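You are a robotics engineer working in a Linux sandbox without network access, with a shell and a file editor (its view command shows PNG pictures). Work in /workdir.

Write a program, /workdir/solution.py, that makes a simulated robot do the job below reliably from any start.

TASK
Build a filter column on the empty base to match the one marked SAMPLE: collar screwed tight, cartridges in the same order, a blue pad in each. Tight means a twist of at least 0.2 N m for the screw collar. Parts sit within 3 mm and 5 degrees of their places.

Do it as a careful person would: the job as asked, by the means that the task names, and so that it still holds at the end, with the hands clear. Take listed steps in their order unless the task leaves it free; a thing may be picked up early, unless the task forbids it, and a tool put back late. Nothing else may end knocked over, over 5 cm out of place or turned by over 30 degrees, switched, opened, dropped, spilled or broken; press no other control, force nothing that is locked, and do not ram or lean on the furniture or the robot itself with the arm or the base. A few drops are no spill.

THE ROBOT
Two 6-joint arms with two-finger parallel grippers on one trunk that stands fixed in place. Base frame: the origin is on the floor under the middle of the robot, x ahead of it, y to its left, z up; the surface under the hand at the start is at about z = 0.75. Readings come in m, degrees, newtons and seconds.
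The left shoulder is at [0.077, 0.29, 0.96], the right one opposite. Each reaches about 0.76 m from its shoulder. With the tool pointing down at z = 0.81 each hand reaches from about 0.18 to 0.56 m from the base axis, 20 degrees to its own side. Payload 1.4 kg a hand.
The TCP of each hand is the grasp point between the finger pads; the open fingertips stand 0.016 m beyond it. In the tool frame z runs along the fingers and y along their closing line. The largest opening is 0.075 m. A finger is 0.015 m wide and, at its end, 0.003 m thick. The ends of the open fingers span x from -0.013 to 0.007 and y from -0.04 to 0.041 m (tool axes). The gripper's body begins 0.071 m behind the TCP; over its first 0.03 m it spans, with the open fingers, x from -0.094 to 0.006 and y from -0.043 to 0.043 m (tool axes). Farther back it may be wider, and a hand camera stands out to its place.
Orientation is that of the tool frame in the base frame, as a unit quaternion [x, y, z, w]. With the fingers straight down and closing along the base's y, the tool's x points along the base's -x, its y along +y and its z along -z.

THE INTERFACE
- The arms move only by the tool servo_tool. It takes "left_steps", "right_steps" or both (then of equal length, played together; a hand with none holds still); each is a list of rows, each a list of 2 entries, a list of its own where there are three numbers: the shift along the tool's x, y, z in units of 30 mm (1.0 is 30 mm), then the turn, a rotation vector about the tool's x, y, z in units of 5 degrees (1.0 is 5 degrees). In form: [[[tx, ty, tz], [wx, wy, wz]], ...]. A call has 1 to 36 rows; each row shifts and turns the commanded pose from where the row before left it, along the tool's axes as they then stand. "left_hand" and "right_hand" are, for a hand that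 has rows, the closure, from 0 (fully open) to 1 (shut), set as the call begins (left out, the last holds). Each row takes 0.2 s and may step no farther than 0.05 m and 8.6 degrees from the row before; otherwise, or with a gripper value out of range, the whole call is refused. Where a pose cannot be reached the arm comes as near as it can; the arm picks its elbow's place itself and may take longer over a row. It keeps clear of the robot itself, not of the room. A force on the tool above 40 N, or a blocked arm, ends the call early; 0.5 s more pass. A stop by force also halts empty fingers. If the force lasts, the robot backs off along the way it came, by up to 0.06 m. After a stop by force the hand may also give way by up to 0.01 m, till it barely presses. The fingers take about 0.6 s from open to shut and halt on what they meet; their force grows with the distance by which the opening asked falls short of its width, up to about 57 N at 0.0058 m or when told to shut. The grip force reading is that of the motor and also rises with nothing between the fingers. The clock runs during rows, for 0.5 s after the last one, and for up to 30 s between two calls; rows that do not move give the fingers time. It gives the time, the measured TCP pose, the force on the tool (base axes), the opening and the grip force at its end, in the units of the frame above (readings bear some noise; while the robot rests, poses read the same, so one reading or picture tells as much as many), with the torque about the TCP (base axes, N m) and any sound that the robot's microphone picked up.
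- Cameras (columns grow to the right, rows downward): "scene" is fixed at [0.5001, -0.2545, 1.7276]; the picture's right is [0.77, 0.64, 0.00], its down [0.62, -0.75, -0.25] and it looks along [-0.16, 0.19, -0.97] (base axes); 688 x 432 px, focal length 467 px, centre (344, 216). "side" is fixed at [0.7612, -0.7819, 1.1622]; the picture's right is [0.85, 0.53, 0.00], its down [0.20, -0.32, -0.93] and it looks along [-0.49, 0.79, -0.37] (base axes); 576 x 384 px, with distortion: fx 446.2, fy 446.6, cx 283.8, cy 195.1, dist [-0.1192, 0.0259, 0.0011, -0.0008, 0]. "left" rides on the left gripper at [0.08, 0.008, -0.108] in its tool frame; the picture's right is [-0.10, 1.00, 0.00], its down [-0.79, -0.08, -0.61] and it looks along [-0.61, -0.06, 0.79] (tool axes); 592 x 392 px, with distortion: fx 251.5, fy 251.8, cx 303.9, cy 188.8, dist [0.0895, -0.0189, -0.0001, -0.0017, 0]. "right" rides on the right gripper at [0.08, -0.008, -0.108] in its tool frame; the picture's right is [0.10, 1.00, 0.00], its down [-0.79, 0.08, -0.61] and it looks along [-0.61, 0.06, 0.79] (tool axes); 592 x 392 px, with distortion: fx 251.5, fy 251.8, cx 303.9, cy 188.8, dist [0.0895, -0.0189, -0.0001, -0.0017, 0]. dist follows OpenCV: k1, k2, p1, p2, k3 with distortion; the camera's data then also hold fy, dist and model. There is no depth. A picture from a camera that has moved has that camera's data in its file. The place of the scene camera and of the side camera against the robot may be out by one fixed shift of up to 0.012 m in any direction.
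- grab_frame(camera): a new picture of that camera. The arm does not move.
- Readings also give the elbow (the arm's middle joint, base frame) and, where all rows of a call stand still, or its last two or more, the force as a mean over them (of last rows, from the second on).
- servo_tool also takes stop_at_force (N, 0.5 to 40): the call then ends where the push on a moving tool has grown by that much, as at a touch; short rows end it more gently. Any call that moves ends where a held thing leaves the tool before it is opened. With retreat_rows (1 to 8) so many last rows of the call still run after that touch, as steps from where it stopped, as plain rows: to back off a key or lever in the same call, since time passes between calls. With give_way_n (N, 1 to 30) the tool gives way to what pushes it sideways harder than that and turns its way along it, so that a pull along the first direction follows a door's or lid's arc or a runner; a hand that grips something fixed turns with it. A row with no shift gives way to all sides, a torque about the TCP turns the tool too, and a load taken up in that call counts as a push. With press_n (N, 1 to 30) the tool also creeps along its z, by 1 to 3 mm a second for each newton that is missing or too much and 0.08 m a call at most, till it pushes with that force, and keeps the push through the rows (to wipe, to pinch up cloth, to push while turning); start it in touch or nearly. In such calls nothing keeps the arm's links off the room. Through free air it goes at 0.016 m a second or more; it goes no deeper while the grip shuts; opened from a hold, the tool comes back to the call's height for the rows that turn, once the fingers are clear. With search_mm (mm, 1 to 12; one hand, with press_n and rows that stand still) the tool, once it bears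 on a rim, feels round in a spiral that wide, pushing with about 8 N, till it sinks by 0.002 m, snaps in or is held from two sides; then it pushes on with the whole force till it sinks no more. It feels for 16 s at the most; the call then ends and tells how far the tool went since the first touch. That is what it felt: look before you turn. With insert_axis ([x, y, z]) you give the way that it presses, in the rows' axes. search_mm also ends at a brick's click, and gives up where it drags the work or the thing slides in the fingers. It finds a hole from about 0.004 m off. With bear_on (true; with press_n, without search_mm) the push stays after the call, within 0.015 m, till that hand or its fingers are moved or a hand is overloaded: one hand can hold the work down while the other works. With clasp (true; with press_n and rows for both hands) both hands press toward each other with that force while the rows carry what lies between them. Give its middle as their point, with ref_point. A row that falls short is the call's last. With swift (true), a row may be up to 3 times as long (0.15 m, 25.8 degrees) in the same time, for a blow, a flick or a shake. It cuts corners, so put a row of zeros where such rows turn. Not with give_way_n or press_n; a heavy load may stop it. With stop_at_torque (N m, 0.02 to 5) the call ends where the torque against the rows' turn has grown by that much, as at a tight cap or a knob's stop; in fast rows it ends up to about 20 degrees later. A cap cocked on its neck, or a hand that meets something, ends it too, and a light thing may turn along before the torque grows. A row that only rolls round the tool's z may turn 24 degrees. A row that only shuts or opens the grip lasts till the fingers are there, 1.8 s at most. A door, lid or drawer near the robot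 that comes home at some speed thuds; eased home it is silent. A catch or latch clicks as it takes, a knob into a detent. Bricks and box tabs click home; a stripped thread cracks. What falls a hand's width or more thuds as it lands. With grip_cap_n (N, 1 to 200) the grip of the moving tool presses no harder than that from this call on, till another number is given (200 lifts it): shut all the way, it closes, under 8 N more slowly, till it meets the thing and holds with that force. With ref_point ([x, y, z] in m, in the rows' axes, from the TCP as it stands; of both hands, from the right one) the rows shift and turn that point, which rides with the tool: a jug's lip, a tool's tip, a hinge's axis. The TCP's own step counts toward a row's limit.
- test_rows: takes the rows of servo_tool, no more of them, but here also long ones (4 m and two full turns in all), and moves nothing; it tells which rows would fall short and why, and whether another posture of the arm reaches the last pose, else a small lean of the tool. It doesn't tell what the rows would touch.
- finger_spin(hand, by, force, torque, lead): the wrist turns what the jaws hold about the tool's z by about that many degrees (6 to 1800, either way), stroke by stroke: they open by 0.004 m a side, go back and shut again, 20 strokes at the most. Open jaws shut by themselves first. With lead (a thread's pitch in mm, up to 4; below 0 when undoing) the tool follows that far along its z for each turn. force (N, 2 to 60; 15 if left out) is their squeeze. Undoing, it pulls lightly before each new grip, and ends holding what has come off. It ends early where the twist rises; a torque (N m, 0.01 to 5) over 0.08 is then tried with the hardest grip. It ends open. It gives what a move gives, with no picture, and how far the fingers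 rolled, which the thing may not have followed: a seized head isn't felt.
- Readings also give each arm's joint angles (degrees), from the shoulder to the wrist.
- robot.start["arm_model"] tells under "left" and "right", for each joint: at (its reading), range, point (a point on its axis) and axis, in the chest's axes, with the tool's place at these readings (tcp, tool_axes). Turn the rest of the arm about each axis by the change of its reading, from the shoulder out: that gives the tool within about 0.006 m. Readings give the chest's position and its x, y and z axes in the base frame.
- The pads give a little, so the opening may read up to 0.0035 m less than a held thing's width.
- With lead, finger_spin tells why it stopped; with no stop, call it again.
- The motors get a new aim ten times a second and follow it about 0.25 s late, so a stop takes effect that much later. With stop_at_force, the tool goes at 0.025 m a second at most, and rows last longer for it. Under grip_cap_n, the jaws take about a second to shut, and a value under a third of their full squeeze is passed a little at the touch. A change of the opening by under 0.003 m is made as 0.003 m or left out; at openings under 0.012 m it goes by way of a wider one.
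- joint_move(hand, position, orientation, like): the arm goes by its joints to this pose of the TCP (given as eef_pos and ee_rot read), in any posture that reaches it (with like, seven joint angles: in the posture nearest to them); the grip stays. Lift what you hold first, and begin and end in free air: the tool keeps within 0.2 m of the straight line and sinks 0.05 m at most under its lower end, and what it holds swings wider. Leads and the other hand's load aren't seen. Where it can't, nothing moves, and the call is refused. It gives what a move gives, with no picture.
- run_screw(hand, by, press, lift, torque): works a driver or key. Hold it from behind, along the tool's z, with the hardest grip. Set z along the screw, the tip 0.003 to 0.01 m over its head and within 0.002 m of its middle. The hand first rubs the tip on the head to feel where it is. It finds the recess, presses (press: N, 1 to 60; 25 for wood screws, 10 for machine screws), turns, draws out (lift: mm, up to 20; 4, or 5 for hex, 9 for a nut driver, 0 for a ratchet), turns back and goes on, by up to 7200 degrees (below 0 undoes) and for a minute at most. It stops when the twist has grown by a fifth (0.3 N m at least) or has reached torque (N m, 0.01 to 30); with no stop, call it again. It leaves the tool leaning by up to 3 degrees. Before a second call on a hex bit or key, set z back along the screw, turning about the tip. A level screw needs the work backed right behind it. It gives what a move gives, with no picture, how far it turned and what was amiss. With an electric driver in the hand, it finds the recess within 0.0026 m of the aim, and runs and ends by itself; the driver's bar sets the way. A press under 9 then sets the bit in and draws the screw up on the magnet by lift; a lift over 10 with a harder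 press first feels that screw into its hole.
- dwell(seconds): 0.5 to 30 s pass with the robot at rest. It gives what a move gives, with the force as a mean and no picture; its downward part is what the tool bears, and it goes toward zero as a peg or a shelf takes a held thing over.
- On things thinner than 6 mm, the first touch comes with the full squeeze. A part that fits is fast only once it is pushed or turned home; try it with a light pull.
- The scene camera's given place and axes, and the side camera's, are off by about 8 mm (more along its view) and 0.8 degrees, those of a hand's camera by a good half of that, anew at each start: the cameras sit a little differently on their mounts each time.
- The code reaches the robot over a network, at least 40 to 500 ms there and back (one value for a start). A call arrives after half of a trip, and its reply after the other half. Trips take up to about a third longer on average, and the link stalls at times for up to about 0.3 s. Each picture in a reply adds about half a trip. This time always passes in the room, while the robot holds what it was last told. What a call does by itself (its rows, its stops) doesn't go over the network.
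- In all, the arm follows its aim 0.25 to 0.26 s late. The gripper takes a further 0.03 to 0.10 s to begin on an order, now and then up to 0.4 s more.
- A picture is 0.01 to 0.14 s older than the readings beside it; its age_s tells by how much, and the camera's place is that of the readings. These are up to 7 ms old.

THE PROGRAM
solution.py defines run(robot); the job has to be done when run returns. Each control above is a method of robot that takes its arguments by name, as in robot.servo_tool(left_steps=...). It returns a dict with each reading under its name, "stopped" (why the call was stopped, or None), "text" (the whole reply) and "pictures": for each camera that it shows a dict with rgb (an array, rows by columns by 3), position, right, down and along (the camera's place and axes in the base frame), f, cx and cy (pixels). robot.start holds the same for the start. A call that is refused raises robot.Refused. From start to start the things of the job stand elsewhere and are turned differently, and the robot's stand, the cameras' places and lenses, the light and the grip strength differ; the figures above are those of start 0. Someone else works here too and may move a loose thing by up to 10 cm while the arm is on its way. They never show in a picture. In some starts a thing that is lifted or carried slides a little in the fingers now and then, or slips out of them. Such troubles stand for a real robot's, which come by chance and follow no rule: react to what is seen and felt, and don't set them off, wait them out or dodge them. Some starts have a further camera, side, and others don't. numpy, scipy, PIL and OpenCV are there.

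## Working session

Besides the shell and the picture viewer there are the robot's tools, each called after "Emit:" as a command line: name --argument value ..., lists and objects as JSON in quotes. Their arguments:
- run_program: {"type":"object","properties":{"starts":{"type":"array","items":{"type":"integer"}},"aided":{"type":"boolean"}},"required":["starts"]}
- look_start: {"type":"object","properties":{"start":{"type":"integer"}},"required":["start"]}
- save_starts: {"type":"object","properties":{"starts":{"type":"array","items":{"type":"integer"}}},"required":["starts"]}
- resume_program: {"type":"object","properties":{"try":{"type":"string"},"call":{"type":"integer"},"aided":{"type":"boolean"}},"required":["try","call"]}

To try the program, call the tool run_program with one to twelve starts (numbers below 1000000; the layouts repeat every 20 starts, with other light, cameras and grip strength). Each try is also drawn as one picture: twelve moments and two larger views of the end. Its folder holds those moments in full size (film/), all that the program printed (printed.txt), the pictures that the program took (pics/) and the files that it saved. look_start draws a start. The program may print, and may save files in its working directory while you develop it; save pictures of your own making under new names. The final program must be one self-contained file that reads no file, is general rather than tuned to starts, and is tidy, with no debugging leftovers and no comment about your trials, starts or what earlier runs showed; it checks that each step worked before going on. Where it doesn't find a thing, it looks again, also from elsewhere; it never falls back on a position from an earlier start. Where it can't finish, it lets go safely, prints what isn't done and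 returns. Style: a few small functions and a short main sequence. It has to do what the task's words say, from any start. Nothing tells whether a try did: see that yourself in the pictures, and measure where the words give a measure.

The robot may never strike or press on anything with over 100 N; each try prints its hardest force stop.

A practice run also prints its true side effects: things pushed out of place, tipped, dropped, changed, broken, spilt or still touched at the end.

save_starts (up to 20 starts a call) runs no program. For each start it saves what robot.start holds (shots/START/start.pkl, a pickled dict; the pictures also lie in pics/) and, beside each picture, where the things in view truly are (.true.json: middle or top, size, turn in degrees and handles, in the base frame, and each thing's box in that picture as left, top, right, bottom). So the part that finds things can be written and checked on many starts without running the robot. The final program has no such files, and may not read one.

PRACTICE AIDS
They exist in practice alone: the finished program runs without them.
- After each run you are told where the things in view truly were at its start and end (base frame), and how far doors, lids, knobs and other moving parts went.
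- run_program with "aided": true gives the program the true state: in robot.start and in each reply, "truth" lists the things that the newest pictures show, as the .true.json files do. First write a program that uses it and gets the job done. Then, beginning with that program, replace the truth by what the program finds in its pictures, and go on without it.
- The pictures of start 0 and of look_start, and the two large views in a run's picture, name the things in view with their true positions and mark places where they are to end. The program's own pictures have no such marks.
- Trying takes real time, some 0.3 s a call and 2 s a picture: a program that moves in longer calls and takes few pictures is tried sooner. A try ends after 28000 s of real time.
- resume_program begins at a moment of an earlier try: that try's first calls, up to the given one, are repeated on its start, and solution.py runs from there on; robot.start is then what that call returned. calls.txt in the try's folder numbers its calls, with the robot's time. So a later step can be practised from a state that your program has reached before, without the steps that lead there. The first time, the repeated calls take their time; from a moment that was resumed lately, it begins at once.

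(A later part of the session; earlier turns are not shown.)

```bash
cd /workdir; sed -n 1300,1700p solution.py
```

```text
    arm.follow(arm.line(raised(arm.T, 0.05)))
    look_at_hold(bench, arm, fresh=True)


def let_go(arm):
    """Opens the fingers, gently at first, and rises from between them. Fingertips that are caught in a cartridge's mouth rise first."""
    kind = arm.held.kind
    arm.relax()
    for _ in range(5):
        arm.grip(max(arm.gap + 0.0035, kind.width - 0.001), 2)
        if arm.gap > kind.width - 0.0025:
            arm.grip(opening_for(kind), 8)
            arm.held = None
            arm.follow(arm.line(raised(arm.T, 0.045)))
            return
        arm.grip(0, kind.squeeze)
        arm.lift(0.003 if in_fingers(arm) else 0.015, FINGERTIP)
    raise Trouble("the fingers do not open")


def headings(bench, arm, position):
    """How awkward each yaw is for standing the held part at position."""
    around_it = [thing for thing in bench.things if apart(thing.position, position) > 0.001]
    return stance_costs(arm, [arm.hold], position, opening_for(arm.held.kind), around_it, (0, 0.04))[0]


def free_place(bench, arm, target):
    """A clear place on the table for the held part, from which it is easily taken on to target."""
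    kind = arm.held.kind
    places = [np.array([x, y, TABLE]) for x in np.arange(0.34, 0.6, 0.03) for y in np.arange(-0.4, 0.3, 0.03)]
    room = [min(apart(place, thing.position) - thing.kind.radius for thing in bench.things) - kind.radius for place in places]
    ranked = sorted(zip(room, places), key=lambda entry: apart(entry[1], [0.42, target[1], 0]) - 4 * min(entry[0], 0.06))
    costs = [(headings(bench, arm, place).min() + min(best_carry(bench.arms, kind, place, target, bench.things)[0], 50), place)
             for _, place in ranked[:16]]
    cost, place = min(costs, key=lambda entry: entry[0])
    if np.isinf(cost):
        raise Trouble(f"there is no place to put the {kind.name} down")
    return place


def set_down(bench, arm):
    """Stands the held part on a free place on the table."""
    bench.placed = None
    thing, place = arm.held, free_place(bench, arm, mouth(bench))
    yaw = YAWS[headings(bench, arm, place).argmin()]
    bench.move(arm, tool_at(arm.hold, place + 0.04 * UP, yaw))
    look_at_hold(bench, arm)
    goal = tool_at(arm.hold, place, yaw)
    arm.follow(arm.line(raised(goal, 0.012)))
    arm.descend(goal, arm.hold[:3, 3], 0.001, slack=0.003)
    thing.T = pose(position=np.r_[apply(arm.T, arm.hold[:3, 3])[:2], TABLE])
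    bench.loose.append(thing)
    let_go(arm)


def effort(bench, thing, column):
    """How awkward it is to bring a loose part onto a column, if need be by way of another place; 100 if impossible."""
    things, target = bench.things + [column], column.position + column.kind.height * UP
    cost = best_carry(bench.arms, thing.kind, thing.position, target, things)[0]
    return cost if cost < 15 else min(15 + best_carry(bench.arms, thing.kind, thing.position, thing.position, things)[0], 100)


def choose(bench, things):
    """Of like parts, one that is not in doubt and that the grown column would hinder."""
    grown = Thing(column_of(5), bench.column.position)
    return things[0] if len(things) == 1 else min(
        things, key=lambda thing: 40 * thing.doubts + 1.1 * effort(bench, thing, bench.column) - effort(bench, thing, grown))


def clear_behind(bench):
    """Moves the parts that the growing column would soon put out of reach to a free place."""
    grown = Thing(column_of(min(bench.level + 2, len(STACK) - 1)), bench.column.position)
    for thing in list(bench.loose):
        if thing in bench.loose and thing.doubts < 2 and effort(bench, thing, grown) == 100 > effort(bench, thing, bench.column):
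            _, arm, hold, yaw = best_carry(bench.arms, thing.kind, thing.position, thing.position, bench.things)
            if confirm(bench, arm, thing, yaw):
                take(bench, arm, thing, hold, yaw)
                set_down(bench, arm)


def fetch(bench, kind, colour):
    """Brings a part of this kind and colour into a hand that can set it on the column, and returns that arm."""
    def likely(patience=0):
        things = [thing for thing in bench.loose if thing.kind is kind and thing.doubts < 2 + patience]
        return [thing for thing in things if thing.colour == colour] or [thing for thing in things if thing.colour is None]

    relayed, searches = [], 0
    for _ in range(25):
        things = likely(searches)
        if not things:
            searches += 1
            if searches > 3:
                break
            bench.search()
            bench.comb(likely)
            continue
        thing = choose(bench, [thing for thing in things if thing in relayed and not thing.doubts] or things)
        target = seat(bench, 0 if kind is PAD else kind.sink)[:3, 3]
        cost, arm, hold, yaw = best_carry(bench.arms, kind, thing.position, target, bench.things)
        handy = best_carry(bench.arms, kind, np.array([0.42, target[1], TABLE]), target, [bench.sample])[0]
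        relay = cost > handy + (50 if thing in relayed else 5)
        if relay:
            cost, arm, hold, yaw = best_carry(bench.arms, kind, thing.position, thing.position, bench.things)
        if np.isinf(cost):
            thing.doubts += 1
        elif not confirm(bench, arm, thing, yaw) or thing.colour != colour:
            thing.doubts += thing.colour is None and colour is not None
        else:
            take(bench, arm, thing, hold, yaw)
            if not relay:
                return arm
            set_down(bench, arm)
            relayed.append(thing)
    raise Failure(f"no {colour + ' ' if colour else ''}{kind.name} was found within reach")


# ---------------------------------------------------------------- building

# For successive tries: how far ahead of the mouth to aim, and how far from it toward the base's axis at the most.
AIMS = [(0.0005, 0.0012), (0.0005, 0), (-0.001, 0), (0.002, 0)]


def find_top(bench, arm, view, spread, share=0.6):
    """Finds the top part of the column anew in a view; False if it is not there."""
    top = bench.top()
    T, score = refind(bench, arm, view, top, spread)
    if score < share * top.kind.least:
        return False
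    bench.column.T[:2, 3] = T[:2, 3]
    return True


def hover(bench, arm):
    """Brings the held part over the column's mouth, following the column if it has been moved. Returns the yaw."""
    tried = np.zeros(len(YAWS))
    for share in (0.8, 0.7, 0.6, 0.6):
        costs = headings(bench, arm, mouth(bench)) + tried
        if np.isinf(costs.min()):
            raise Trouble(f"the {arm.name} arm cannot reach the column")
        yaw = YAWS[costs.argmin()]
        bench.move(arm, tool_at(arm.hold, mouth(bench) + 0.035 * UP, yaw))
        view = look_at_hold(bench, arm)
        if find_top(bench, arm, view, 0.003, share):
            return yaw
        tried += 5 * (np.abs(YAWS - yaw) < 20)
        bench.refresh(view)
        bench.park(arm)
        bench.refresh(bench.scene())
    raise Trouble("the column cannot be made out")


def plumbed(bench, most):
    """A point of the mouth that lies toward the base's axis, so that the play in the column's joints does not add up."""
    if bench.level < 2 or apart(bench.column.position, bench.axis) > 0.005:
        bench.axis = bench.column.position.copy()
    back = bench.axis - bench.column.position
    return mouth(bench) + back * most / max(np.linalg.norm(back), most, 1e-9)


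def spiral(T, radius):
    """Poses that lead from T round a level spiral out to that radius, and back."""
    angles = np.linspace(0, 5 * np.pi, 26)
    shifts = np.linspace(radius / 4, radius, len(angles))[:, None] * np.c_[np.cos(angles), np.sin(angles)]
    return [T] * 3 + [nudged(T, np.r_[shift, 0, 0, 0, 0]) for shift in shifts] + [T] * 2


def wiggle(arm, goal):
    """Pushes the held part down lightly and strains it round in a widening spiral, so that it slides onto its seat."""
    arm.press(arm.through(spiral(goal, 0.012)), arm.hold[:3, 3], 4)
    arm.press([arm.q] * 3, arm.hold[:3, 3], 0)


def insert(bench, arm):
    """Lowers the held part into the column's mouth. A pad enters only so far that the fingertips stay outside."""
    kind, yaw = arm.held.kind, hover(bench, arm)
    for ahead, back in AIMS:
        over = tool_at(arm.hold, mouth(bench) + 0.014 * UP, yaw)
        arm.follow(arm.line(over, 0.005))
        if not find_top(bench, arm, look_at_hold(bench, arm), 0.001):
            raise Trouble("the column is not where it was")
        depth = apply(np.linalg.inv(arm.hold), FINGERTIP)[2] - 0.0025 if kind is PAD else kind.sink - 0.0005
        goal = tool_at(arm.hold, plumbed(bench, 0 if kind is PAD else back) + turn(np.radians([0, 0, yaw])) @ [ahead, 0, 0], yaw)
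        if arm.descend(goal, arm.hold[:3, 3], depth) > -0.003 and kind is COLLAR:
            wiggle(arm, goal)
        miss = apply(arm.T, arm.hold[:3, 3]) - mouth(bench)
        if miss[2] < (0.001 if kind is PAD else 0.0025) - depth and np.hypot(*miss[:2]) < (0.0025 if kind is PAD else 0.008):
            return
    raise Trouble(f"the {kind.name} does not go in")


def blueness(view, points):
    return tint_of(sample(view.rgb, view.project(points)) / 200)[:, 1]


def sits(bench, view, kind, sink, share=0.9):
    """Whether the view shows a part of this kind upright and that deep in the column's mouth. High up, views are less exact."""
    place = seat(bench, sink)
    T, score = fit_outline([view], kind, place, np.diag([0.002, 0.002, 0.003, 0.03, 0.03, 0])[:5], 0.02)
    askew = kind is not PAD and find_askew(bench, view, kind)[1] > 1.03 * score
    blue = np.percentile(blueness(view, apply(T, circle(max(kind.face[0], 13) / 1000, (kind.face[1] - 2) / 1000, 24))), 20)
    seen = score > share * kind.least and (blue > 0.07 if kind.blue else blue < 0.15)
    highest = 0.0025 if kind is PAD else 0.002 + 0.01 * bench.column.kind.height
    return seen and not askew and -0.004 < T[2, 3] - place[2, 3] < highest and T[2, 2] > np.cos(np.radians(4))


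def views_of_mouth(bench):
    return islice(bench.views_of(mouth(bench), (0, -40, 40), 25, (0.15, 0.19)), 3)


def seated(bench, arm, kind, sink):
    """Whether a part that has gone in sits well, as seen from where the arm is or else from other places. Clear ones show faintly."""
    share = 0.75 if kind is CARTRIDGE else 0.9
    return any(sits(bench, view, kind, sink, share) for view in chain([bench.look(arm)], views_of_mouth(bench)))


def caught(bench, views):
    """Whether the views show the part that was last let go in or on the column's mouth, however it lies."""
    thing = bench.placed
    if thing.kind is PAD:
        filling = apply(seat(bench, PAD.sink), np.vstack([circle(radius, 0, 16) for radius in (0.005, 0.01, 0.014)]))
        return np.mean([blueness(view, filling) > 0.08 for view in views]) > 0.15
    thing.T, score = max((find_askew(bench, view, thing.kind) for view in views), key=lambda fit: fit[1])
    return score > 0.9 * thing.kind.least


def take_back(bench):
    """Takes a part that has caught on the column's rim off again and stands it on the table."""
    thing = bench.placed
    _, arm, hold, yaw = best_carry(bench.arms, thing.kind, thing.position, thing.position, [bench.sample] + bench.loose)
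    take(bench, arm, thing, hold, yaw)
    set_down(bench, arm)


def flatten(bench):
    """Topples a pad that stands up in the cartridge and pushes it down with the fingertips. Returns that arm."""
    _, arm, hold, yaw = best_carry(bench.arms, PAD, mouth(bench), mouth(bench), [bench.sample] + bench.loose)
    bench.move(arm, tool_at(hold, mouth(bench) + 0.035 * UP, yaw), 0.012)
    if not find_top(bench, arm, bench.look(arm), 0.003):
        raise Trouble("the column is not where it was")
    goal = tool_at(hold, mouth(bench), yaw)
    arm.follow(arm.line(raised(goal, 0.004), 0.003))
    arm.follow(arm.through(spiral(raised(goal, 0.004), 0.016)))
    arm.descend(goal, hold[:3, 3], 0.012, 0.0015, 0.006)
    arm.relax()
    arm.follow(arm.line(raised(arm.T, 0.05)))
    return arm


def add(bench, kind, colour=None):
    """Sets a part on the column, or a pad into it. What an earlier try left there is kept or set right."""
    views = list(views_of_mouth(bench)) if bench.placed else []
    if not any(sits(bench, view, kind, kind.sink) for view in views):
        stuck = views and caught(bench, views)
        if stuck and kind is PAD:
            arm = flatten(bench)
        else:
            if stuck:
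                take_back(bench)
            bench.placed = None
            if kind is not PAD:
                clear_behind(bench)
            arm = fetch(bench, kind, colour)
            insert(bench, arm)
            bench.placed, arm.held.T = arm.held, seat(bench, kind.sink)
            let_go(arm)
        if not seated(bench, arm, kind, kind.sink):
            raise Trouble(f"the {kind.name} does not sit in its place")
    bench.placed = None
    if kind is not PAD:
        bench.level += 1
        bench.column.kind = column_of(bench.level)


def turning_range(costs):
    """The yaws, from high to low, through which the hand can turn in one stroke."""
    easy, low = costs < costs.min() + 2, costs.argmin()
    high = low
    for _ in range(10):
        up, down = (costs[i] if 0 <= i < len(YAWS) and easy[i] else np.inf for i in (high + 1, low - 1))
        high, low = high + (up < down), low - (down <= up and np.isfinite(down))
    return YAWS[low:high + 1][::-1]


def best_turning(bench):
    """The arm, the hold and the yaws for turning the collar in long strokes."""
    others, choices = [thing for thing in bench.things if thing is not bench.column], []
    holds = [hold_of(COLLAR, pitch) for pitch in PITCHES]
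    for arm in bench.arms:
        for pitch, hold, costs in zip(PITCHES, holds, stance_costs(arm, holds, bench.top().position, OPEN, others, (0, 0.015))):
            if np.isfinite(costs.min()):
                yaws = turning_range(costs)
                choices.append((costs.min() + (pitch / 30) ** 2 + 20 / len(yaws), arm, nudged(hold, [0, arm.middle, 0, 0, 0, 0]), yaws))
    if not choices:
        raise Trouble("no hand can turn the collar")
    return min(choices, key=lambda choice: choice[0])[1:]


def stroke(arm, hold, position, yaws, force, torques):
    """Turns the gripped collar through the yaws while pressing it down. True as soon as it resists enough.

    The push keeps the base from turning along, so a stiff collar is not turned where the push has weakened.
    """
    point, yaw = hold[:3, 3], yaws[0]
    full = arm.press([arm.q] * 4, point, force)
    while yaw > yaws[-1]:
        start, yaw = yaw, max(yaws[-1], yaw - (10 if torques[-1] - np.median(torques) < 0.1 else 3))
        position = np.r_[position[:2], min(position[2], apply(arm.T, point)[2])]
        push = arm.press(arm.through([tool_at(hold, position, between) for between in np.linspace(start, yaw, 4)[1:]]), point, force)
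        torques.append(arm.reply[arm.name + "_torque"][2])
        twists = np.array(torques[-3:]) - np.median(torques)
        if twists[-1] > 0.4 or twists.min() > 0.24:
            return True
        if twists.min() > 0.12 and push < 0.85 * full:
            break
    return False


def tighten(bench):
    """Screws the collar down, stroke by stroke, till it is tight on its seat."""
    arm, hold, yaws = best_turning(bench)
    home, torques = bench.top().position[2], [0.12] * 9
    collar = raised(bench.top().T, 0.003)
    bench.move(arm, tool_at(hold, collar[:3, 3] + 0.04 * UP, yaws[0]), OPEN)
    for count in range(int(1000 / max(np.ptp(yaws), 30)) + 1):
        arm.sync()
        collar, score = fit_outline([bench.look(arm)], COLLAR, collar, SPACE * 0.002)
        if score < 0.7 * COLLAR.least:
            raise Trouble("the collar is not where it was")
        bench.column.T[:2, 3], goal = collar[:2, 3], tool_at(hold, collar[:3, 3], yaws[0])
        if not count:
            arm.follow(arm.line(raised(goal, 0.012)))
        arm.descend(goal, hold[:3, 3], slack=0.001)
        arm.grip(0, COLLAR.squeeze)
        tight = stroke(arm, hold, collar[:3, 3], yaws, 4 if collar[2, 3] > home + 0.003 and count < 3 else 16, torques)
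        arm.press([arm.q] * 4, hold[:3, 3], 0)
        arm.grip(OPEN)
        if tight:
            arm.follow(arm.line(raised(arm.T, 0.045)))
            if not seated(bench, arm, COLLAR, COLLAR.height):
                raise Trouble("the collar is stiff but not down on its seat")
            return
        end = np.degrees(turn_of((arm.T @ hold)[:3, :3])[2])
        back = end + (yaws[0] - end) * eased(2 * len(yaws))
        lifts = np.minimum(np.arange(1, len(back) + 1), 4) * 0.002
        arm.follow(arm.through([tool_at(hold, collar[:3, 3] + lift * UP, yaw) for yaw, lift in zip(back, lifts)]))
    raise Failure("the collar does not get tight")


# ---------------------------------------------------------------- the job

def free_hands(bench):
    """Takes both hands out of whatever they are in, and puts down what they hold."""
    for arm in bench.arms:
        arm.relax()
        if not (arm.held and in_fingers(arm)):
            if arm.held and apart(apply(arm.T, arm.hold[:3, 3]), mouth(bench)) < 0.04:
                bench.placed, arm.held.T = arm.held, seat(bench, arm.held.kind.sink)
            arm.held = None
            arm.grip(max(arm.gap + 0.012, 0.04))
        if np.abs(arm.q - PARK).max() > 0.15:
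            arm.lift(0.04, FINGERTIP)
        arm.sync()
        if arm.held:
            set_down(bench, arm)


def withdraw(bench):
    free_hands(bench)
    for arm in bench.arms:
        bench.park(arm)


def persist(bench, step, *arguments):
    """Does a step. After a mishap, or a fit that breaks down, it frees the hands, looks anew and starts the step over."""
    for attempt in range(6):
        try:
            if attempt:
                free_hands(bench)
                bench.search()
            return step(bench, *arguments)
        except (Trouble, ValueError) as trouble:
            print(f"Mishap: {trouble}.")
    raise Failure("there were too many mishaps")


def run(robot):
    bench, steps = Bench(robot), [("the whole column",)]
    try:
        persist(bench, Bench.survey)
        steps = [("setting the collar", add, COLLAR), ("tightening the collar", tighten)]
        for colour in persist(bench, read_sample):
            steps += [(f"the {colour} cartridge", add, CARTRIDGE, colour), ("its pad", add, PAD)]
        steps += [("the hopper", add, HOPPER), ("the cover", add, COVER)]
        while steps:
            persist(bench, *steps[0][1:])
            steps.pop(0)
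        print("The column is built.")
    except Failure as failure:
        print(f"Stopped, because {failure}. Not done: {', '.join(step[0] for step in steps)}.")
    with suppress(Failure):
        persist(bench, withdraw)
```

Emit:
run_program --starts '[290,291,292,293,294,295,296,297,298,299]'

```text
start 290: the program ran to its end; ended at 965 s after 599 calls; force stops 0; side effects: none; picture: runs/044_start290/film.png
truly, at the start (base frame, m): column base middle [0.499, -0.016, 0.778], turned -3.0 degrees; quartz cartridge middle [0.463, -0.2, 0.772], turned 178.0 degrees; strainer pad middle [0.369, 0.357, 0.754], turned 46.0 degrees; carbon cartridge middle [0.392, -0.175, 0.772], turned 51.0 degrees; strainer pad middle [0.364, -0.015, 0.754], turned 124.0 degrees; porcelain cartridge middle [0.375, -0.291, 0.772], turned 154.0 degrees; strainer pad middle [0.646, 0.073, 0.754], turned -60.0 degrees; granite cartridge middle [0.47, -0.301, 0.772], turned 29.0 degrees; strainer pad middle [0.446, 0.102, 0.754], turned 4.0 degrees; filling hopper middle [0.517, 0.101, 0.769], turned -88.0 degrees; dust cover middle [0.351, -0.096, 0.762], turned -179.0 degrees; screw collar middle [0.366, 0.089, 0.761], turned 33.0 degrees; sample column middle [0.47, 0.297, 0.88], turned -90.0 degrees
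truly, at the end (base frame, m): column base middle [0.497, -0.016, 0.778], turned -3.0 degrees; quartz cartridge middle [0.497, -0.016, 0.832], turned -162.0 degrees; strainer pad middle [0.496, -0.016, 0.84], turned 7.0 degrees; carbon cartridge middle [0.497, -0.016, 0.868], turned 61.0 degrees; strainer pad middle [0.496, -0.015, 0.876], turned 113.0 degrees; porcelain cartridge middle [0.497, -0.016, 0.904], turned -176.0 degrees; strainer pad middle [0.497, -0.015, 0.948], turned -51.0 degrees; granite cartridge middle [0.496, -0.016, 0.94], turned 59.0 degrees; strainer pad middle [0.496, -0.015, 0.912], turned 4.0 degrees; filling hopper middle [0.497, -0.016, 0.973], turned -68.0 degrees; dust cover middle [0.497, -0.016, 0.997], turned 171.0 degrees; screw collar middle [0.497, -0.016, 0.807], turned -163.0 degrees; sample column middle [0.47, 0.297, 0.88], turned -90.0 degrees
truly, parts that move: lamp button slides from 0 (shut) to 3 (open) mm: -0 at the start, -0 to -0 on the way, -0 at the end; lamp head turns from 0 (shut) to 45 (open) degrees: -0 at the start, -0 to -0 on the way, -0 at the end
The column is built.

start 291: the program ran to its end; ended at 1023 s after 654 calls; force stops 0; side effects: none; picture: runs/044_start291/film.png
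truly, at the start (base frame, m): column base middle [0.55, -0.161, 0.778], turned -45.0 degrees; quartz cartridge middle [0.406, -0.35, 0.772], turned 81.0 degrees; strainer pad middle [0.623, -0.001, 0.754], turned 133.0 degrees; carbon cartridge middle [0.398, -0.136, 0.772], turned -118.0 degrees; strainer pad middle [0.394, 0.155, 0.754], turned 29.0 degrees; porcelain cartridge middle [0.467, -0.043, 0.772], turned -107.0 degrees; strainer pad middle [0.424, 0.078, 0.754], turned -24.0 degrees; granite cartridge middle [0.532, -0.336, 0.772], turned -53.0 degrees; strainer pad middle [0.51, 0.251, 0.754], turned -58.0 degrees; filling hopper middle [0.521, 0.049, 0.769], turned -99.0 degrees; dust cover middle [0.395, -0.271, 0.762], turned -167.0 degrees; screw collar middle [0.386, -0.021, 0.761], turned -13.0 degrees; sample column middle [0.545, 0.155, 0.88], turned -90.0 degrees
truly, at the end (base frame, m): column base middle [0.549, -0.163, 0.778], turned -50.0 degrees; quartz cartridge middle [0.548, -0.163, 0.832], turned 111.0 degrees; strainer pad middle [0.547, -0.163, 0.948], turned 112.0 degrees; carbon cartridge middle [0.548, -0.163, 0.868], turned -138.0 degrees; strainer pad middle [0.548, -0.162, 0.912], turned -11.0 degrees; porcelain cartridge middle [0.548, -0.163, 0.904], turned -126.0 degrees; strainer pad middle [0.547, -0.163, 0.876], turned -65.0 degrees; granite cartridge middle [0.547, -0.163, 0.94], turned -34.0 degrees; strainer pad middle [0.548, -0.164, 0.84], turned -94.0 degrees; filling hopper middle [0.547, -0.163, 0.973], turned -137.0 degrees; dust cover middle [0.546, -0.163, 0.997], turned -167.0 degrees; screw collar middle [0.549, -0.163, 0.807], turned 167.0 degrees
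truly, parts that move: lamp button slides from 0 (shut) to 3 (open) mm: -0 at the start, -0 to -0 on the way, -0 at the end; lamp head turns from 0 (shut) to 45 (open) degrees: -0 at the start, -0 to -0 on the way, -0 at the end
The column is built.

start 292: the program ran to its end; ended at 1127 s after 704 calls; force stops 0; side effects: none; picture: runs/044_start292/film.png
truly, at the start (base frame, m): column base middle [0.589, -0.092, 0.778], turned -69.0 degrees; quartz cartridge middle [0.377, -0.324, 0.772], turned -178.0 degrees; strainer pad middle [0.495, 0.054, 0.754], turned 20.0 degrees; carbon cartridge middle [0.38, -0.221, 0.772], turned 102.0 degrees; strainer pad middle [0.362, 0.341, 0.754], turned -33.0 degrees; porcelain cartridge middle [0.524, -0.227, 0.772], turned 128.0 degrees; strainer pad middle [0.568, 0.129, 0.754], turned 63.0 degrees; granite cartridge middle [0.449, -0.16, 0.772], turned -116.0 degrees; strainer pad middle [0.374, 0.279, 0.754], turned -17.0 degrees; filling hopper middle [0.484, 0.138, 0.769], turned -104.0 degrees; dust cover middle [0.455, -0.061, 0.762], turned 5.0 degrees; screw collar middle [0.381, 0.052, 0.761], turned 69.0 degrees; sample column middle [0.488, 0.272, 0.88], turned -70.0 degrees; porcelain sand sachet middle [0.675, -0.29, 0.758]; jar lid middle [0.715, -0.368, 0.805], turned -90.0 degrees; collecting jar middle [0.715, -0.368, 0.778], turned -90.0 degrees
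truly, at the end (base frame, m): column base middle [0.589, -0.092, 0.778], turned -70.0 degrees; quartz cartridge middle [0.589, -0.093, 0.832], turned -159.0 degrees; strainer pad middle [0.589, -0.094, 0.912], turned -2.0 degrees; carbon cartridge middle [0.589, -0.093, 0.868], turned 113.0 degrees; strainer pad middle [0.589, -0.092, 0.84], turned -74.0 degrees; porcelain cartridge middle [0.589, -0.093, 0.904], turned 136.0 degrees; strainer pad middle [0.589, -0.094, 0.876], turned 11.0 degrees; granite cartridge middle [0.589, -0.093, 0.94], turned -114.0 degrees; strainer pad middle [0.59, -0.094, 0.948], turned -58.0 degrees; filling hopper middle [0.59, -0.093, 0.973], turned -134.0 degrees; dust cover middle [0.589, -0.093, 0.997], turned -5.0 degrees; screw collar middle [0.589, -0.092, 0.807], turned -140.0 degrees; sample column middle [0.488, 0.272, 0.88], turned -70.0 degrees
truly, parts that move: lamp button slides from 0 (shut) to 3 (open) mm: -0 at the start, -0 to -0 on the way, -0 at the end; lamp head turns from 0 (shut) to 45 (open) degrees: -0 at the start, -0 to -0 on the way, -0 at the end
The column is built.

start 293: the program ran to its end; ended at 1058 s after 566 calls; force stops 0; side effects: none; picture: runs/044_start293/film.png
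truly, at the start (base frame, m): column base middle [0.54, -0.172, 0.778], turned -91.0 degrees; quartz cartridge middle [0.555, -0.376, 0.772], turned 121.0 degrees; strainer pad middle [0.382, -0.112, 0.754], turned 3.0 degrees; carbon cartridge middle [0.419, -0.385, 0.772], turned -166.0 degrees; strainer pad middle [0.456, 0.21, 0.754], turned -17.0 degrees; porcelain cartridge middle [0.428, -0.302, 0.772], turned -94.0 degrees; strainer pad middle [0.391, 0.134, 0.754], turned -116.0 degrees; granite cartridge middle [0.506, -0.455, 0.772], turned -126.0 degrees; strainer pad middle [0.637, -0.145, 0.754], turned -85.0 degrees; filling hopper middle [0.533, -0.3, 0.769], turned 178.0 degrees; dust cover middle [0.423, -0.193, 0.762], turned -102.0 degrees; screw collar middle [0.475, -0.049, 0.761], turned -146.0 degrees; sample column middle [0.511, 0.088, 0.88], turned -93.0 degrees; porcelain sand sachet middle [0.675, -0.44, 0.758]; jar lid middle [0.715, -0.518, 0.805], turned -90.0 degrees; collecting jar middle [0.715, -0.518, 0.778], turned -90.0 degrees
truly, at the end (base frame, m): column base middle [0.539, -0.173, 0.778], turned -93.0 degrees; quartz cartridge middle [0.539, -0.173, 0.832], turned -178.0 degrees; strainer pad middle [0.54, -0.174, 0.912], turned -7.0 degrees; carbon cartridge middle [0.539, -0.174, 0.868], turned -145.0 degrees; porcelain cartridge middle [0.539, -0.174, 0.904], turned -74.0 degrees; strainer pad middle [0.539, -0.173, 0.876], turned -146.0 degrees; granite cartridge middle [0.539, -0.174, 0.94], turned -86.0 degrees; strainer pad middle [0.538, -0.174, 0.84], turned -58.0 degrees; filling hopper middle [0.539, -0.174, 0.973], turned -163.0 degrees; dust cover middle [0.539, -0.174, 0.997], turned -101.0 degrees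; screw collar middle [0.539, -0.173, 0.807], turned 9.0 degrees
truly, parts that move: lamp button slides from 0 (shut) to 3 (open) mm: -0 at the start, -0 to -0 on the way, -0 at the end; lamp head turns from 0 (shut) to 45 (open) degrees: -0 at the start, -0 to -0 on the way, -0 at the end
The column is built.

start 294: the program ran to its end; ended at 1181 s after 618 calls; force stops 0; side effects: none; picture: runs/044_start294/film.png
truly, at the start (base frame, m): column base middle [0.587, 0.05, 0.778], turned 71.0 degrees; quartz cartridge middle [0.414, -0.195, 0.772], turned 172.0 degrees; strainer pad middle [0.466, 0.144, 0.754], turned 51.0 degrees; carbon cartridge middle [0.424, -0.086, 0.772], turned 143.0 degrees; strainer pad middle [0.411, 0.296, 0.754], turned 88.0 degrees; porcelain cartridge middle [0.522, -0.112, 0.772], turned 94.0 degrees; strainer pad middle [0.387, 0.085, 0.754], turned -126.0 degrees; granite cartridge middle [0.496, -0.292, 0.772], turned 13.0 degrees; strainer pad middle [0.416, 0.222, 0.754], turned -69.0 degrees; filling hopper middle [0.572, 0.183, 0.769], turned 159.0 degrees; dust cover middle [0.527, -0.182, 0.762], turned 86.0 degrees; screw collar middle [0.448, 0.012, 0.761], turned -7.0 degrees; sample column middle [0.543, 0.302, 0.88], turned -92.0 degrees; porcelain sand sachet middle [0.675, -0.24, 0.758]
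truly, at the end (base frame, m): column base middle [0.588, 0.049, 0.778], turned 70.0 degrees; quartz cartridge middle [0.587, 0.049, 0.832], turned -178.0 degrees; strainer pad middle [0.586, 0.048, 0.912], turned 40.0 degrees; carbon cartridge middle [0.587, 0.049, 0.868], turned 143.0 degrees; strainer pad middle [0.586, 0.049, 0.876], turned 58.0 degrees; porcelain cartridge middle [0.587, 0.049, 0.904], turned 82.0 degrees; strainer pad middle [0.588, 0.047, 0.948], turned -126.0 degrees; granite cartridge middle [0.587, 0.048, 0.94], turned 44.0 degrees; strainer pad middle [0.587, 0.048, 0.84], turned -90.0 degrees; filling hopper middle [0.587, 0.049, 0.973], turned 119.0 degrees; dust cover middle [0.588, 0.049, 0.997], turned 106.0 degrees; screw collar middle [0.588, 0.049, 0.807], turned 168.0 degrees; sample column middle [0.543, 0.302, 0.88], turned -92.0 degrees
truly, parts that move: lamp button slides from 0 (shut) to 3 (open) mm: -0 at the start, -0 to -0 on the way, -0 at the end; lamp head turns from 0 (shut) to 45 (open) degrees: -0 at the start, -0 to -0 on the way, -0 at the end
The column is built.

start 295: the program ran to its end; ended at 1343 s after 744 calls; force stops 0; side effects: col pad1 on the floor; picture: runs/044_start295/film.png
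truly, at the start (base frame, m): column base middle [0.639, -0.164, 0.778], turned 76.0 degrees; quartz cartridge middle [0.53, -0.238, 0.772], turned 93.0 degrees; strainer pad middle [0.402, 0.078, 0.754], turned -137.0 degrees; carbon cartridge middle [0.566, -0.309, 0.772], turned 45.0 degrees; strainer pad middle [0.668, -0.026, 0.754], turned 54.0 degrees; porcelain cartridge middle [0.484, -0.46, 0.772], turned -52.0 degrees; strainer pad middle [0.441, 0.201, 0.754], turned 85.0 degrees; granite cartridge middle [0.555, -0.437, 0.772], turned -16.0 degrees; strainer pad middle [0.588, -0.031, 0.754], turned 34.0 degrees; filling hopper middle [0.49, -0.129, 0.769], turned 22.0 degrees; dust cover middle [0.404, -0.304, 0.762], turned -119.0 degrees; screw collar middle [0.442, -0.033, 0.761], turned 26.0 degrees; sample column middle [0.513, 0.099, 0.88], turned -100.0 degrees
truly, at the end (base frame, m): column base middle [0.639, -0.164, 0.778], turned 75.0 degrees; quartz cartridge middle [0.638, -0.164, 0.832], turned 113.0 degrees; strainer pad middle [0.638, -0.164, 0.876], turned -179.0 degrees; carbon cartridge middle [0.638, -0.164, 0.868], turned 55.0 degrees; strainer pad middle [0.226, -0.879, 0.017], turned 97.0 degrees; porcelain cartridge middle [0.639, -0.164, 0.904], turned -22.0 degrees; granite cartridge middle [0.639, -0.164, 0.94], turned 4.0 degrees; strainer pad middle [0.638, -0.163, 0.84], turned 33.0 degrees; filling hopper middle [0.49, -0.129, 0.769], turned 22.0 degrees; dust cover middle [0.404, -0.304, 0.762], turned -119.0 degrees; screw collar middle [0.639, -0.164, 0.807], turned -176.0 degrees
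truly, parts that move: lamp button slides from 0 (shut) to 3 (open) mm: -0 at the start, -0 to -0 on the way, -0 at the end; lamp head turns from 0 (shut) to 45 (open) degrees: -0 at the start, -0 to -0 on the way, -0 at the end
Mishap: the right arm cannot reach the column.
Stopped, because no pad was found within reach. Not done: its pad, the hopper, the cover.

start 296: the program ran to its end; ended at 945 s after 589 calls; force stops 0; side effects: none; picture: runs/044_start296/film.png
truly, at the start (base frame, m): column base middle [0.495, -0.159, 0.778], turned -69.0 degrees; quartz cartridge middle [0.511, -0.463, 0.772], turned -136.0 degrees; strainer pad middle [0.63, -0.079, 0.754], turned -86.0 degrees; carbon cartridge middle [0.543, -0.301, 0.772], turned 104.0 degrees; strainer pad middle [0.394, 0.069, 0.754], turned 48.0 degrees; porcelain cartridge middle [0.452, -0.039, 0.772], turned -31.0 degrees; strainer pad middle [0.65, -0.237, 0.754], turned 177.0 degrees; granite cartridge middle [0.469, -0.334, 0.772], turned 174.0 degrees; strainer pad middle [0.467, 0.041, 0.754], turned 93.0 degrees; filling hopper middle [0.525, -0.035, 0.769], turned -90.0 degrees; dust cover middle [0.362, -0.149, 0.762], turned 10.0 degrees; screw collar middle [0.374, -0.034, 0.761], turned 163.0 degrees; sample column middle [0.521, 0.151, 0.88], turned -78.0 degrees
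truly, at the end (base frame, m): column base middle [0.497, -0.16, 0.778], turned -71.0 degrees; quartz cartridge middle [0.497, -0.161, 0.832], turned -98.0 degrees; strainer pad middle [0.496, -0.16, 0.876], turned -66.0 degrees; carbon cartridge middle [0.496, -0.161, 0.868], turned 124.0 degrees; strainer pad middle [0.497, -0.161, 0.84], turned 17.0 degrees; porcelain cartridge middle [0.496, -0.161, 0.904], turned -37.0 degrees; strainer pad middle [0.496, -0.162, 0.948], turned -172.0 degrees; granite cartridge middle [0.496, -0.161, 0.94], turned -167.0 degrees; strainer pad middle [0.495, -0.162, 0.912], turned 53.0 degrees; filling hopper middle [0.496, -0.161, 0.973], turned -101.0 degrees; dust cover middle [0.496, -0.161, 0.997], turned 0.0 degrees; screw collar middle [0.497, -0.16, 0.807], turned -15.0 degrees
truly, parts that move: lamp button slides from 0 (shut) to 3 (open) mm: -0 at the start, -0 to -0 on the way, -0 at the end; lamp head turns from 0 (shut) to 45 (open) degrees: -0 at the start, -0 to -0 on the way, -0 at the end
The column is built.

start 297: the program ran to its end; ended at 1463 s after 563 calls; force stops 0; side effects: none; picture: runs/044_start297/film.png
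truly, at the start (base frame, m): column base middle [0.577, -0.07, 0.778], turned -87.0 degrees; quartz cartridge middle [0.485, -0.326, 0.772], turned -132.0 degrees; strainer pad middle [0.487, 0.155, 0.754], turned -123.0 degrees; carbon cartridge middle [0.481, -0.097, 0.772], turned -77.0 degrees; strainer pad middle [0.42, 0.096, 0.754], turned -90.0 degrees; porcelain cartridge middle [0.518, -0.253, 0.772], turned 3.0 degrees; strainer pad middle [0.413, -0.052, 0.754], turned -53.0 degrees; granite cartridge middle [0.487, -0.17, 0.772], turned 28.0 degrees; strainer pad middle [0.47, 0.24, 0.754], turned -104.0 degrees; filling hopper middle [0.624, 0.07, 0.769], turned -175.0 degrees; dust cover middle [0.593, -0.174, 0.762], turned -84.0 degrees; screw collar middle [0.529, 0.041, 0.761], turned 39.0 degrees; sample column middle [0.595, 0.205, 0.88], turned -90.0 degrees
truly, at the end (base frame, m): column base middle [0.577, -0.07, 0.778], turned -88.0 degrees; quartz cartridge middle [0.576, -0.064, 0.834], turned -98.0 degrees; strainer pad middle [0.487, 0.155, 0.754], turned -123.0 degrees; carbon cartridge middle [0.481, -0.097, 0.772], turned -77.0 degrees; strainer pad middle [0.42, 0.096, 0.754], turned -90.0 degrees; porcelain cartridge middle [0.518, -0.253, 0.772], turned 3.0 degrees; strainer pad middle [0.413, -0.052, 0.754], turned -53.0 degrees; granite cartridge middle [0.487, -0.17, 0.772], turned 28.0 degrees; strainer pad middle [0.575, -0.057, 0.837], turned -106.0 degrees; filling hopper middle [0.624, 0.07, 0.769], turned -175.0 degrees; dust cover middle [0.593, -0.174, 0.762], turned -84.0 degrees; screw collar middle [0.577, -0.07, 0.807], turned -159.0 degrees
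truly, parts that move: lamp button slides from 0 (shut) to 3 (open) mm: -0 at the start, -0 to -0 on the way, -0 at the end
Mishap: the pad does not sit in its place.
Mishap: the pad does not sit in its place.
Mishap: the column is not where it was.
Mishap: the column is not where it was.
Mishap: the column is not where it was.
Mishap: the column is not where it was.
Stopped, because there were too many mishaps. Not done: its pad, the black cartridge, its pad, the yellow cartridge, its pad, the white cartridge, its pad, the hopper, the cover.

start 298: the program ran to its end; ended at 1193 s after 704 calls; force stops 0; side effects: none; picture: runs/044_start298/film.png
truly, at the start (base frame, m): column base middle [0.514, -0.101, 0.778], turned -98.0 degrees; quartz cartridge middle [0.431, -0.405, 0.772], turned -29.0 degrees; strainer pad middle [0.605, 0.052, 0.754], turned 163.0 degrees; carbon cartridge middle [0.41, 0.039, 0.772], turned -111.0 degrees; strainer pad middle [0.43, 0.13, 0.754], turned -145.0 degrees; porcelain cartridge middle [0.495, -0.28, 0.772], turned -9.0 degrees; strainer pad middle [0.645, -0.137, 0.754], turned -92.0 degrees; granite cartridge middle [0.515, -0.417, 0.772], turned -10.0 degrees; strainer pad middle [0.506, 0.251, 0.754], turned -149.0 degrees; filling hopper middle [0.594, -0.242, 0.769], turned 18.0 degrees; dust cover middle [0.375, -0.138, 0.762], turned -141.0 degrees; screw collar middle [0.381, -0.237, 0.761], turned 171.0 degrees; sample column middle [0.537, 0.153, 0.88], turned -91.0 degrees
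truly, at the end (base frame, m): column base middle [0.515, -0.101, 0.778], turned -99.0 degrees; quartz cartridge middle [0.514, -0.101, 0.832], turned 10.0 degrees; strainer pad middle [0.514, -0.103, 0.948], turned 153.0 degrees; carbon cartridge middle [0.515, -0.102, 0.868], turned -131.0 degrees; strainer pad middle [0.514, -0.101, 0.876], turned -154.0 degrees; porcelain cartridge middle [0.515, -0.102, 0.904], turned 11.0 degrees; strainer pad middle [0.514, -0.101, 0.912], turned -103.0 degrees; granite cartridge middle [0.515, -0.102, 0.94], turned 31.0 degrees; strainer pad middle [0.513, -0.101, 0.84], turned -164.0 degrees; filling hopper middle [0.514, -0.102, 0.973], turned 28.0 degrees; dust cover middle [0.514, -0.102, 0.997], turned -151.0 degrees; screw collar middle [0.515, -0.101, 0.807], turned -42.0 degrees
truly, parts that move: lamp button slides from 0 (shut) to 3 (open) mm: -0 at the start, -0 to -0 on the way, -0 at the end; lamp head turns from 0 (shut) to 45 (open) degrees: -0 at the start, -0 to -0 on the way, -0 at the end
The column is built.

start 299: the program ran to its end; ended at 984 s after 607 calls; force stops 0; side effects: none; picture: runs/044_start299/film.png
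truly, at the start (base frame, m): column base middle [0.513, -0.119, 0.778], turned -92.0 degrees; quartz cartridge middle [0.417, -0.385, 0.772], turned 173.0 degrees; strainer pad middle [0.343, 0.09, 0.754], turned -93.0 degrees; carbon cartridge middle [0.503, -0.409, 0.772], turned 20.0 degrees; strainer pad middle [0.438, 0.073, 0.754], turned 75.0 degrees; porcelain cartridge middle [0.467, -0.274, 0.772], turned 149.0 degrees; strainer pad middle [0.579, 0.063, 0.754], turned 132.0 degrees; granite cartridge middle [0.355, -0.216, 0.772], turned 171.0 degrees; strainer pad middle [0.38, 0.192, 0.754], turned 17.0 degrees; filling hopper middle [0.447, -0.012, 0.769], turned 157.0 degrees; dust cover middle [0.349, -0.121, 0.762], turned -4.0 degrees; screw collar middle [0.342, -0.018, 0.761], turned -117.0 degrees; sample column middle [0.489, 0.174, 0.88], turned -84.0 degrees; porcelain sand sachet middle [0.625, -0.39, 0.758]; small bag middle [0.7, -0.267, 0.753], turned -94.0 degrees
truly, at the end (base frame, m): column base middle [0.513, -0.119, 0.778], turned -93.0 degrees; quartz cartridge middle [0.513, -0.119, 0.832], turned -157.0 degrees; strainer pad middle [0.512, -0.119, 0.84], turned -124.0 degrees; carbon cartridge middle [0.512, -0.119, 0.868], turned 53.0 degrees; strainer pad middle [0.513, -0.119, 0.876], turned 32.0 degrees; porcelain cartridge middle [0.513, -0.119, 0.904], turned 168.0 degrees; strainer pad middle [0.514, -0.119, 0.948], turned 150.0 degrees; granite cartridge middle [0.513, -0.119, 0.94], turned 167.0 degrees; strainer pad middle [0.514, -0.119, 0.912], turned 9.0 degrees; filling hopper middle [0.514, -0.119, 0.973], turned 138.0 degrees; dust cover middle [0.514, -0.119, 0.997], turned -15.0 degrees; screw collar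 middle [0.513, -0.119, 0.807], turned 37.0 degrees; sample column middle [0.489, 0.174, 0.88], turned -84.0 degrees; porcelain sand sachet middle [0.625, -0.39, 0.758]
truly, parts that move: lamp button slides from 0 (shut) to 3 (open) mm: -0 at the start, -0 to -0 on the way, -0 at the end; lamp head turns from 0 (shut) to 45 (open) degrees: -0 at the start, -0 to -0 on the way, -0 at the end
Mishap: the pad is not where it was.
The column is built.
```

View /workdir/runs/044_start295/film.png

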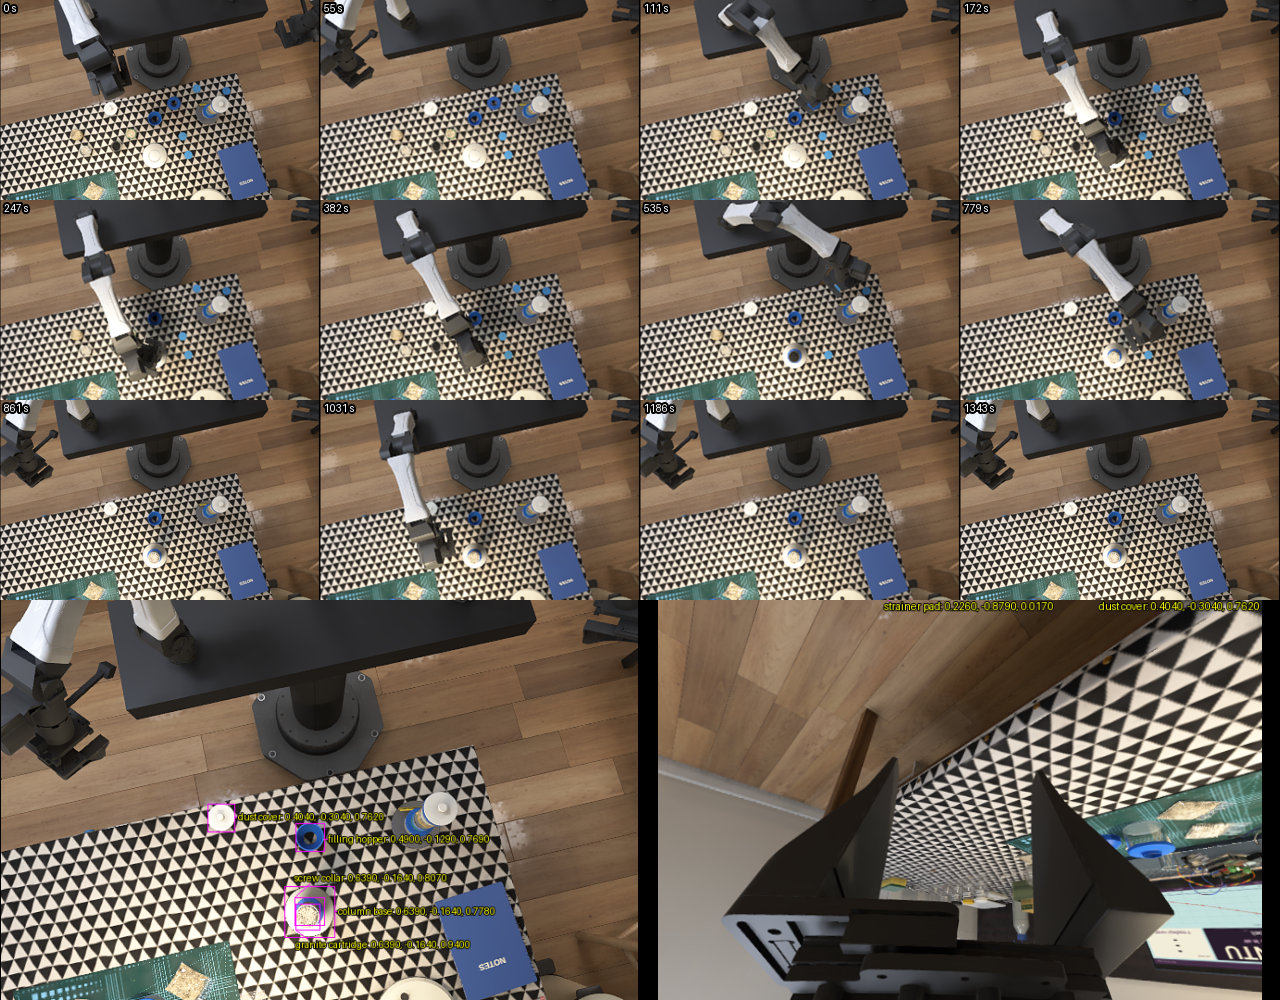

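View /workdir/runs/044_start297/film.png

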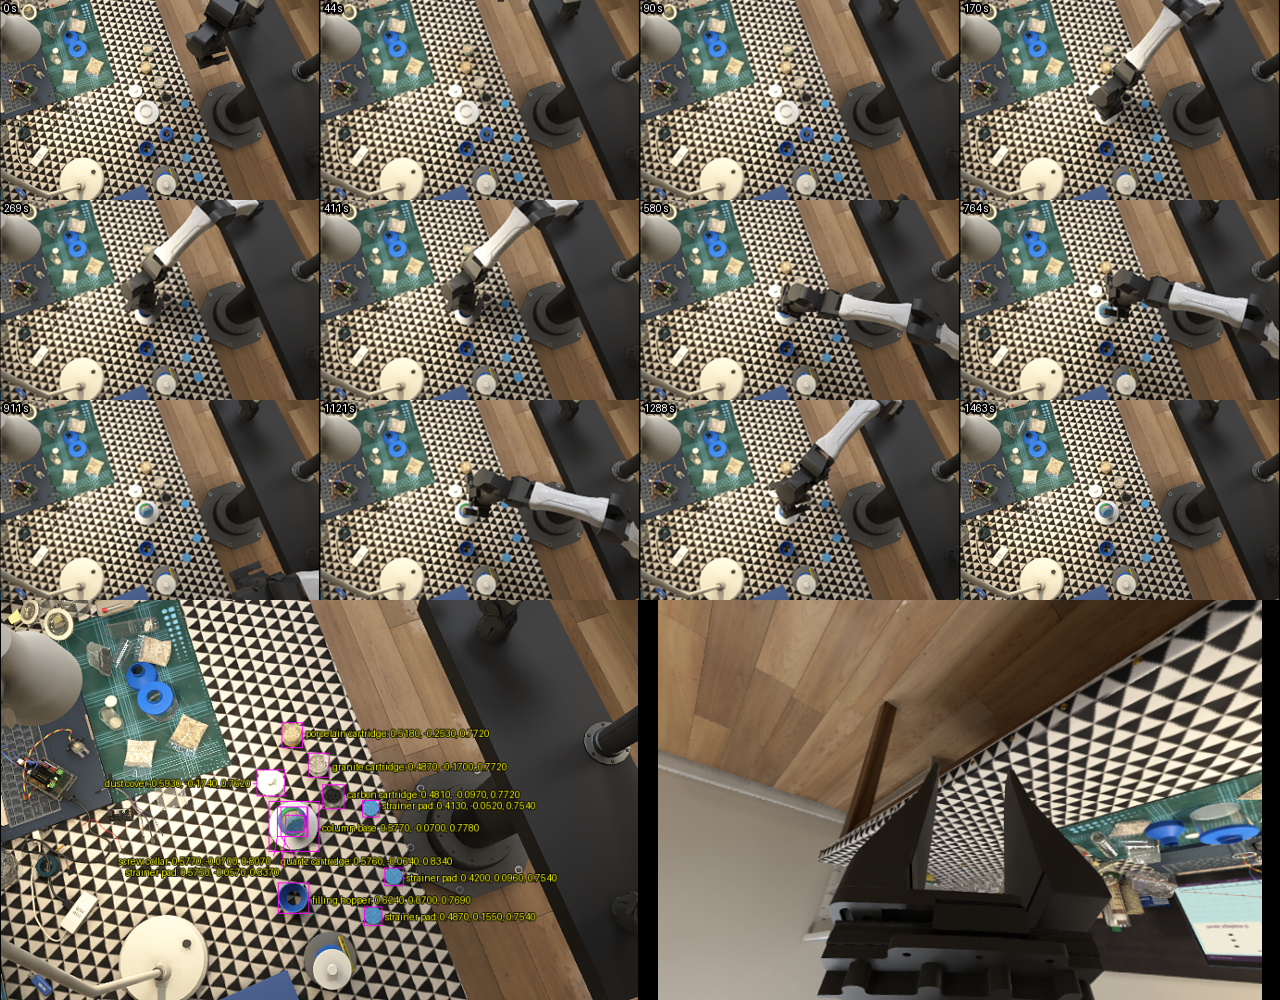

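```bash
cd /workdir; ls runs/044_start295 runs/044_start297; ls runs/044_start295/pics | wc -l; head -5 runs/044_start295/calls.txt | cut -c1-400; cat dev/harness.py; cat dev/mk.sh dev/final.sh; cat dev/replay.py
```

```text
runs/044_start295:
calls.txt
film
film.png
pics
printed.txt
solution.py

runs/044_start297:
calls.txt
film
film.png
pics
printed.txt
solution.py
316
1 3.2 s servo_tool
2 7.3 s servo_tool
3 10.1 s servo_tool
4 12.7 s servo_tool
5 12.7 s grab_frame

import pickle, os, time, sys
np.set_printoptions(precision=2, suppress=True, linewidth=200)
RESUME=None; CAP=2100
class Rec:
    def __init__(s, robot):
        s.robot=robot; s.Refused=robot.Refused; s.out=open('notes.txt','w'); s.old=[]
        if RESUME: s.old=pickle.load(open(f'/workdir/runs/{RESUME[0]}/log.pkl','rb'))[:RESUME[1]+1]
        s.start=s.old[0][2] if s.old else robot.start; s.log=[('start',{},s.start)]
    def __getattr__(s,name):
        def call(**kw):
            if len(s.log)<len(s.old):
                n,k,r=s.old[len(s.log)]
                if name=='joint_move' and n!=name: raise s.Refused('replay')
                assert n==name and all(np.shape(k[x])==np.shape(kw[x]) and np.allclose(k[x],kw[x],atol=2e-3) for x in k if 'steps' in x),('replay differs',len(s.log))
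            else: r=getattr(s.robot,name)(**kw)
            s.log.append((name,kw,r))
            if (r.get('t') or 0)>CAP: raise RuntimeError('time cap')
            return r
        return call
    def note(s,*a):
        print(f'[{len(s.log)-1}]',*a,file=s.out,flush=True)
    def save(s): pickle.dump(s.log,open('log.pkl','wb'))
KEEP=[]
def keep(bench,arm,view):
    if arm and (not view.located or bench.calibration.surprise>35): note('  look',view.located,round(bench.calibration.surprise),arm.rest[:3,3]*1000)
    KEEP.append(dict(call=len(bench.robot.log)-1,hand=arm and arm.name,view={**view.__dict__,'edges':{},'shown':view.shown.astype(np.uint8)},level=bench.level,column=bench.column.position.copy(),
        gap=arm and arm.gap,held=arm and arm.held and arm.held.kind.name,hold=arm.hold.copy() if arm and arm.held else None))
def note_things(b):
    note('things','; '.join(f"{t.kind.name[:4]} {t.colour or ''} {t.position[0]:.3f},{t.position[1]:.3f} s{t.score:.1f} d{t.seen_from:.2f}" for t in b.things))
def run(robot):
    global note
    rec=Rec(robot); note=rec.note
    try: experiment(rec)
    except Exception:
        import traceback; rec.note(traceback.format_exc()[-900:]); print('FAILED',repr(sys.exc_info()[1])[:150])
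    finally: rec.save(); pickle.dump(KEEP,open('keep.pkl','wb')); note('cpu',round(time.process_time()))
#!/bin/bash
# mk.sh files... : joins dev files into solution.py
cd /workdir/dev; cat "$@" | grep -v -E '^from (core|fit|plan|act|find|job) import' > ../solution.py
[ -n "$RES" ] && echo "RESUME=($RES)" >> ../solution.py
python3 -m py_compile ../solution.py
#!/bin/bash
# builds the tidy solution.py
cd /workdir/dev; python3 - <<'P'
import re
s=open('head.txt').read()
for f in 'core fit find plan act job'.split():
    t=''.join(l for l in open(f+'.py') if not l.rstrip().endswith('# dbg') and not re.match(r'from (core|fit|find|plan|act|job) import',l))
    s+=t.strip('\n')+'\n\n\n'
s=s.replace('def experiment(','def run(').rstrip()+'\n'
open('../solution.py','w').write(s)
P
python3 -m py_compile ../solution.py && python3 names.py ../solution.py; wc -l ../solution.py; grep -n 'note\|dbg\|keep(' ../solution.py
import pickle,numpy as np
class End(Exception): pass
class Replay:
    class Refused(Exception): pass
    def __init__(s,d,quiet=True):
        s.log=pickle.load(open(f'/workdir/runs/{d}/log.pkl','rb')); s.start=s.log[0][2]; s.i=0; s.quiet=quiet
    def __getattr__(s,name):
        def call(**kw):
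            s.i+=1
            if s.i>=len(s.log): raise End()
            n,k,r=s.log[s.i]
            if n!=name: raise End(f'call {s.i}: {name} vs {n}')
            return r
        return call
    def note(s,*a):
        if not s.quiet: print(f'[{s.i}]',*a)
```

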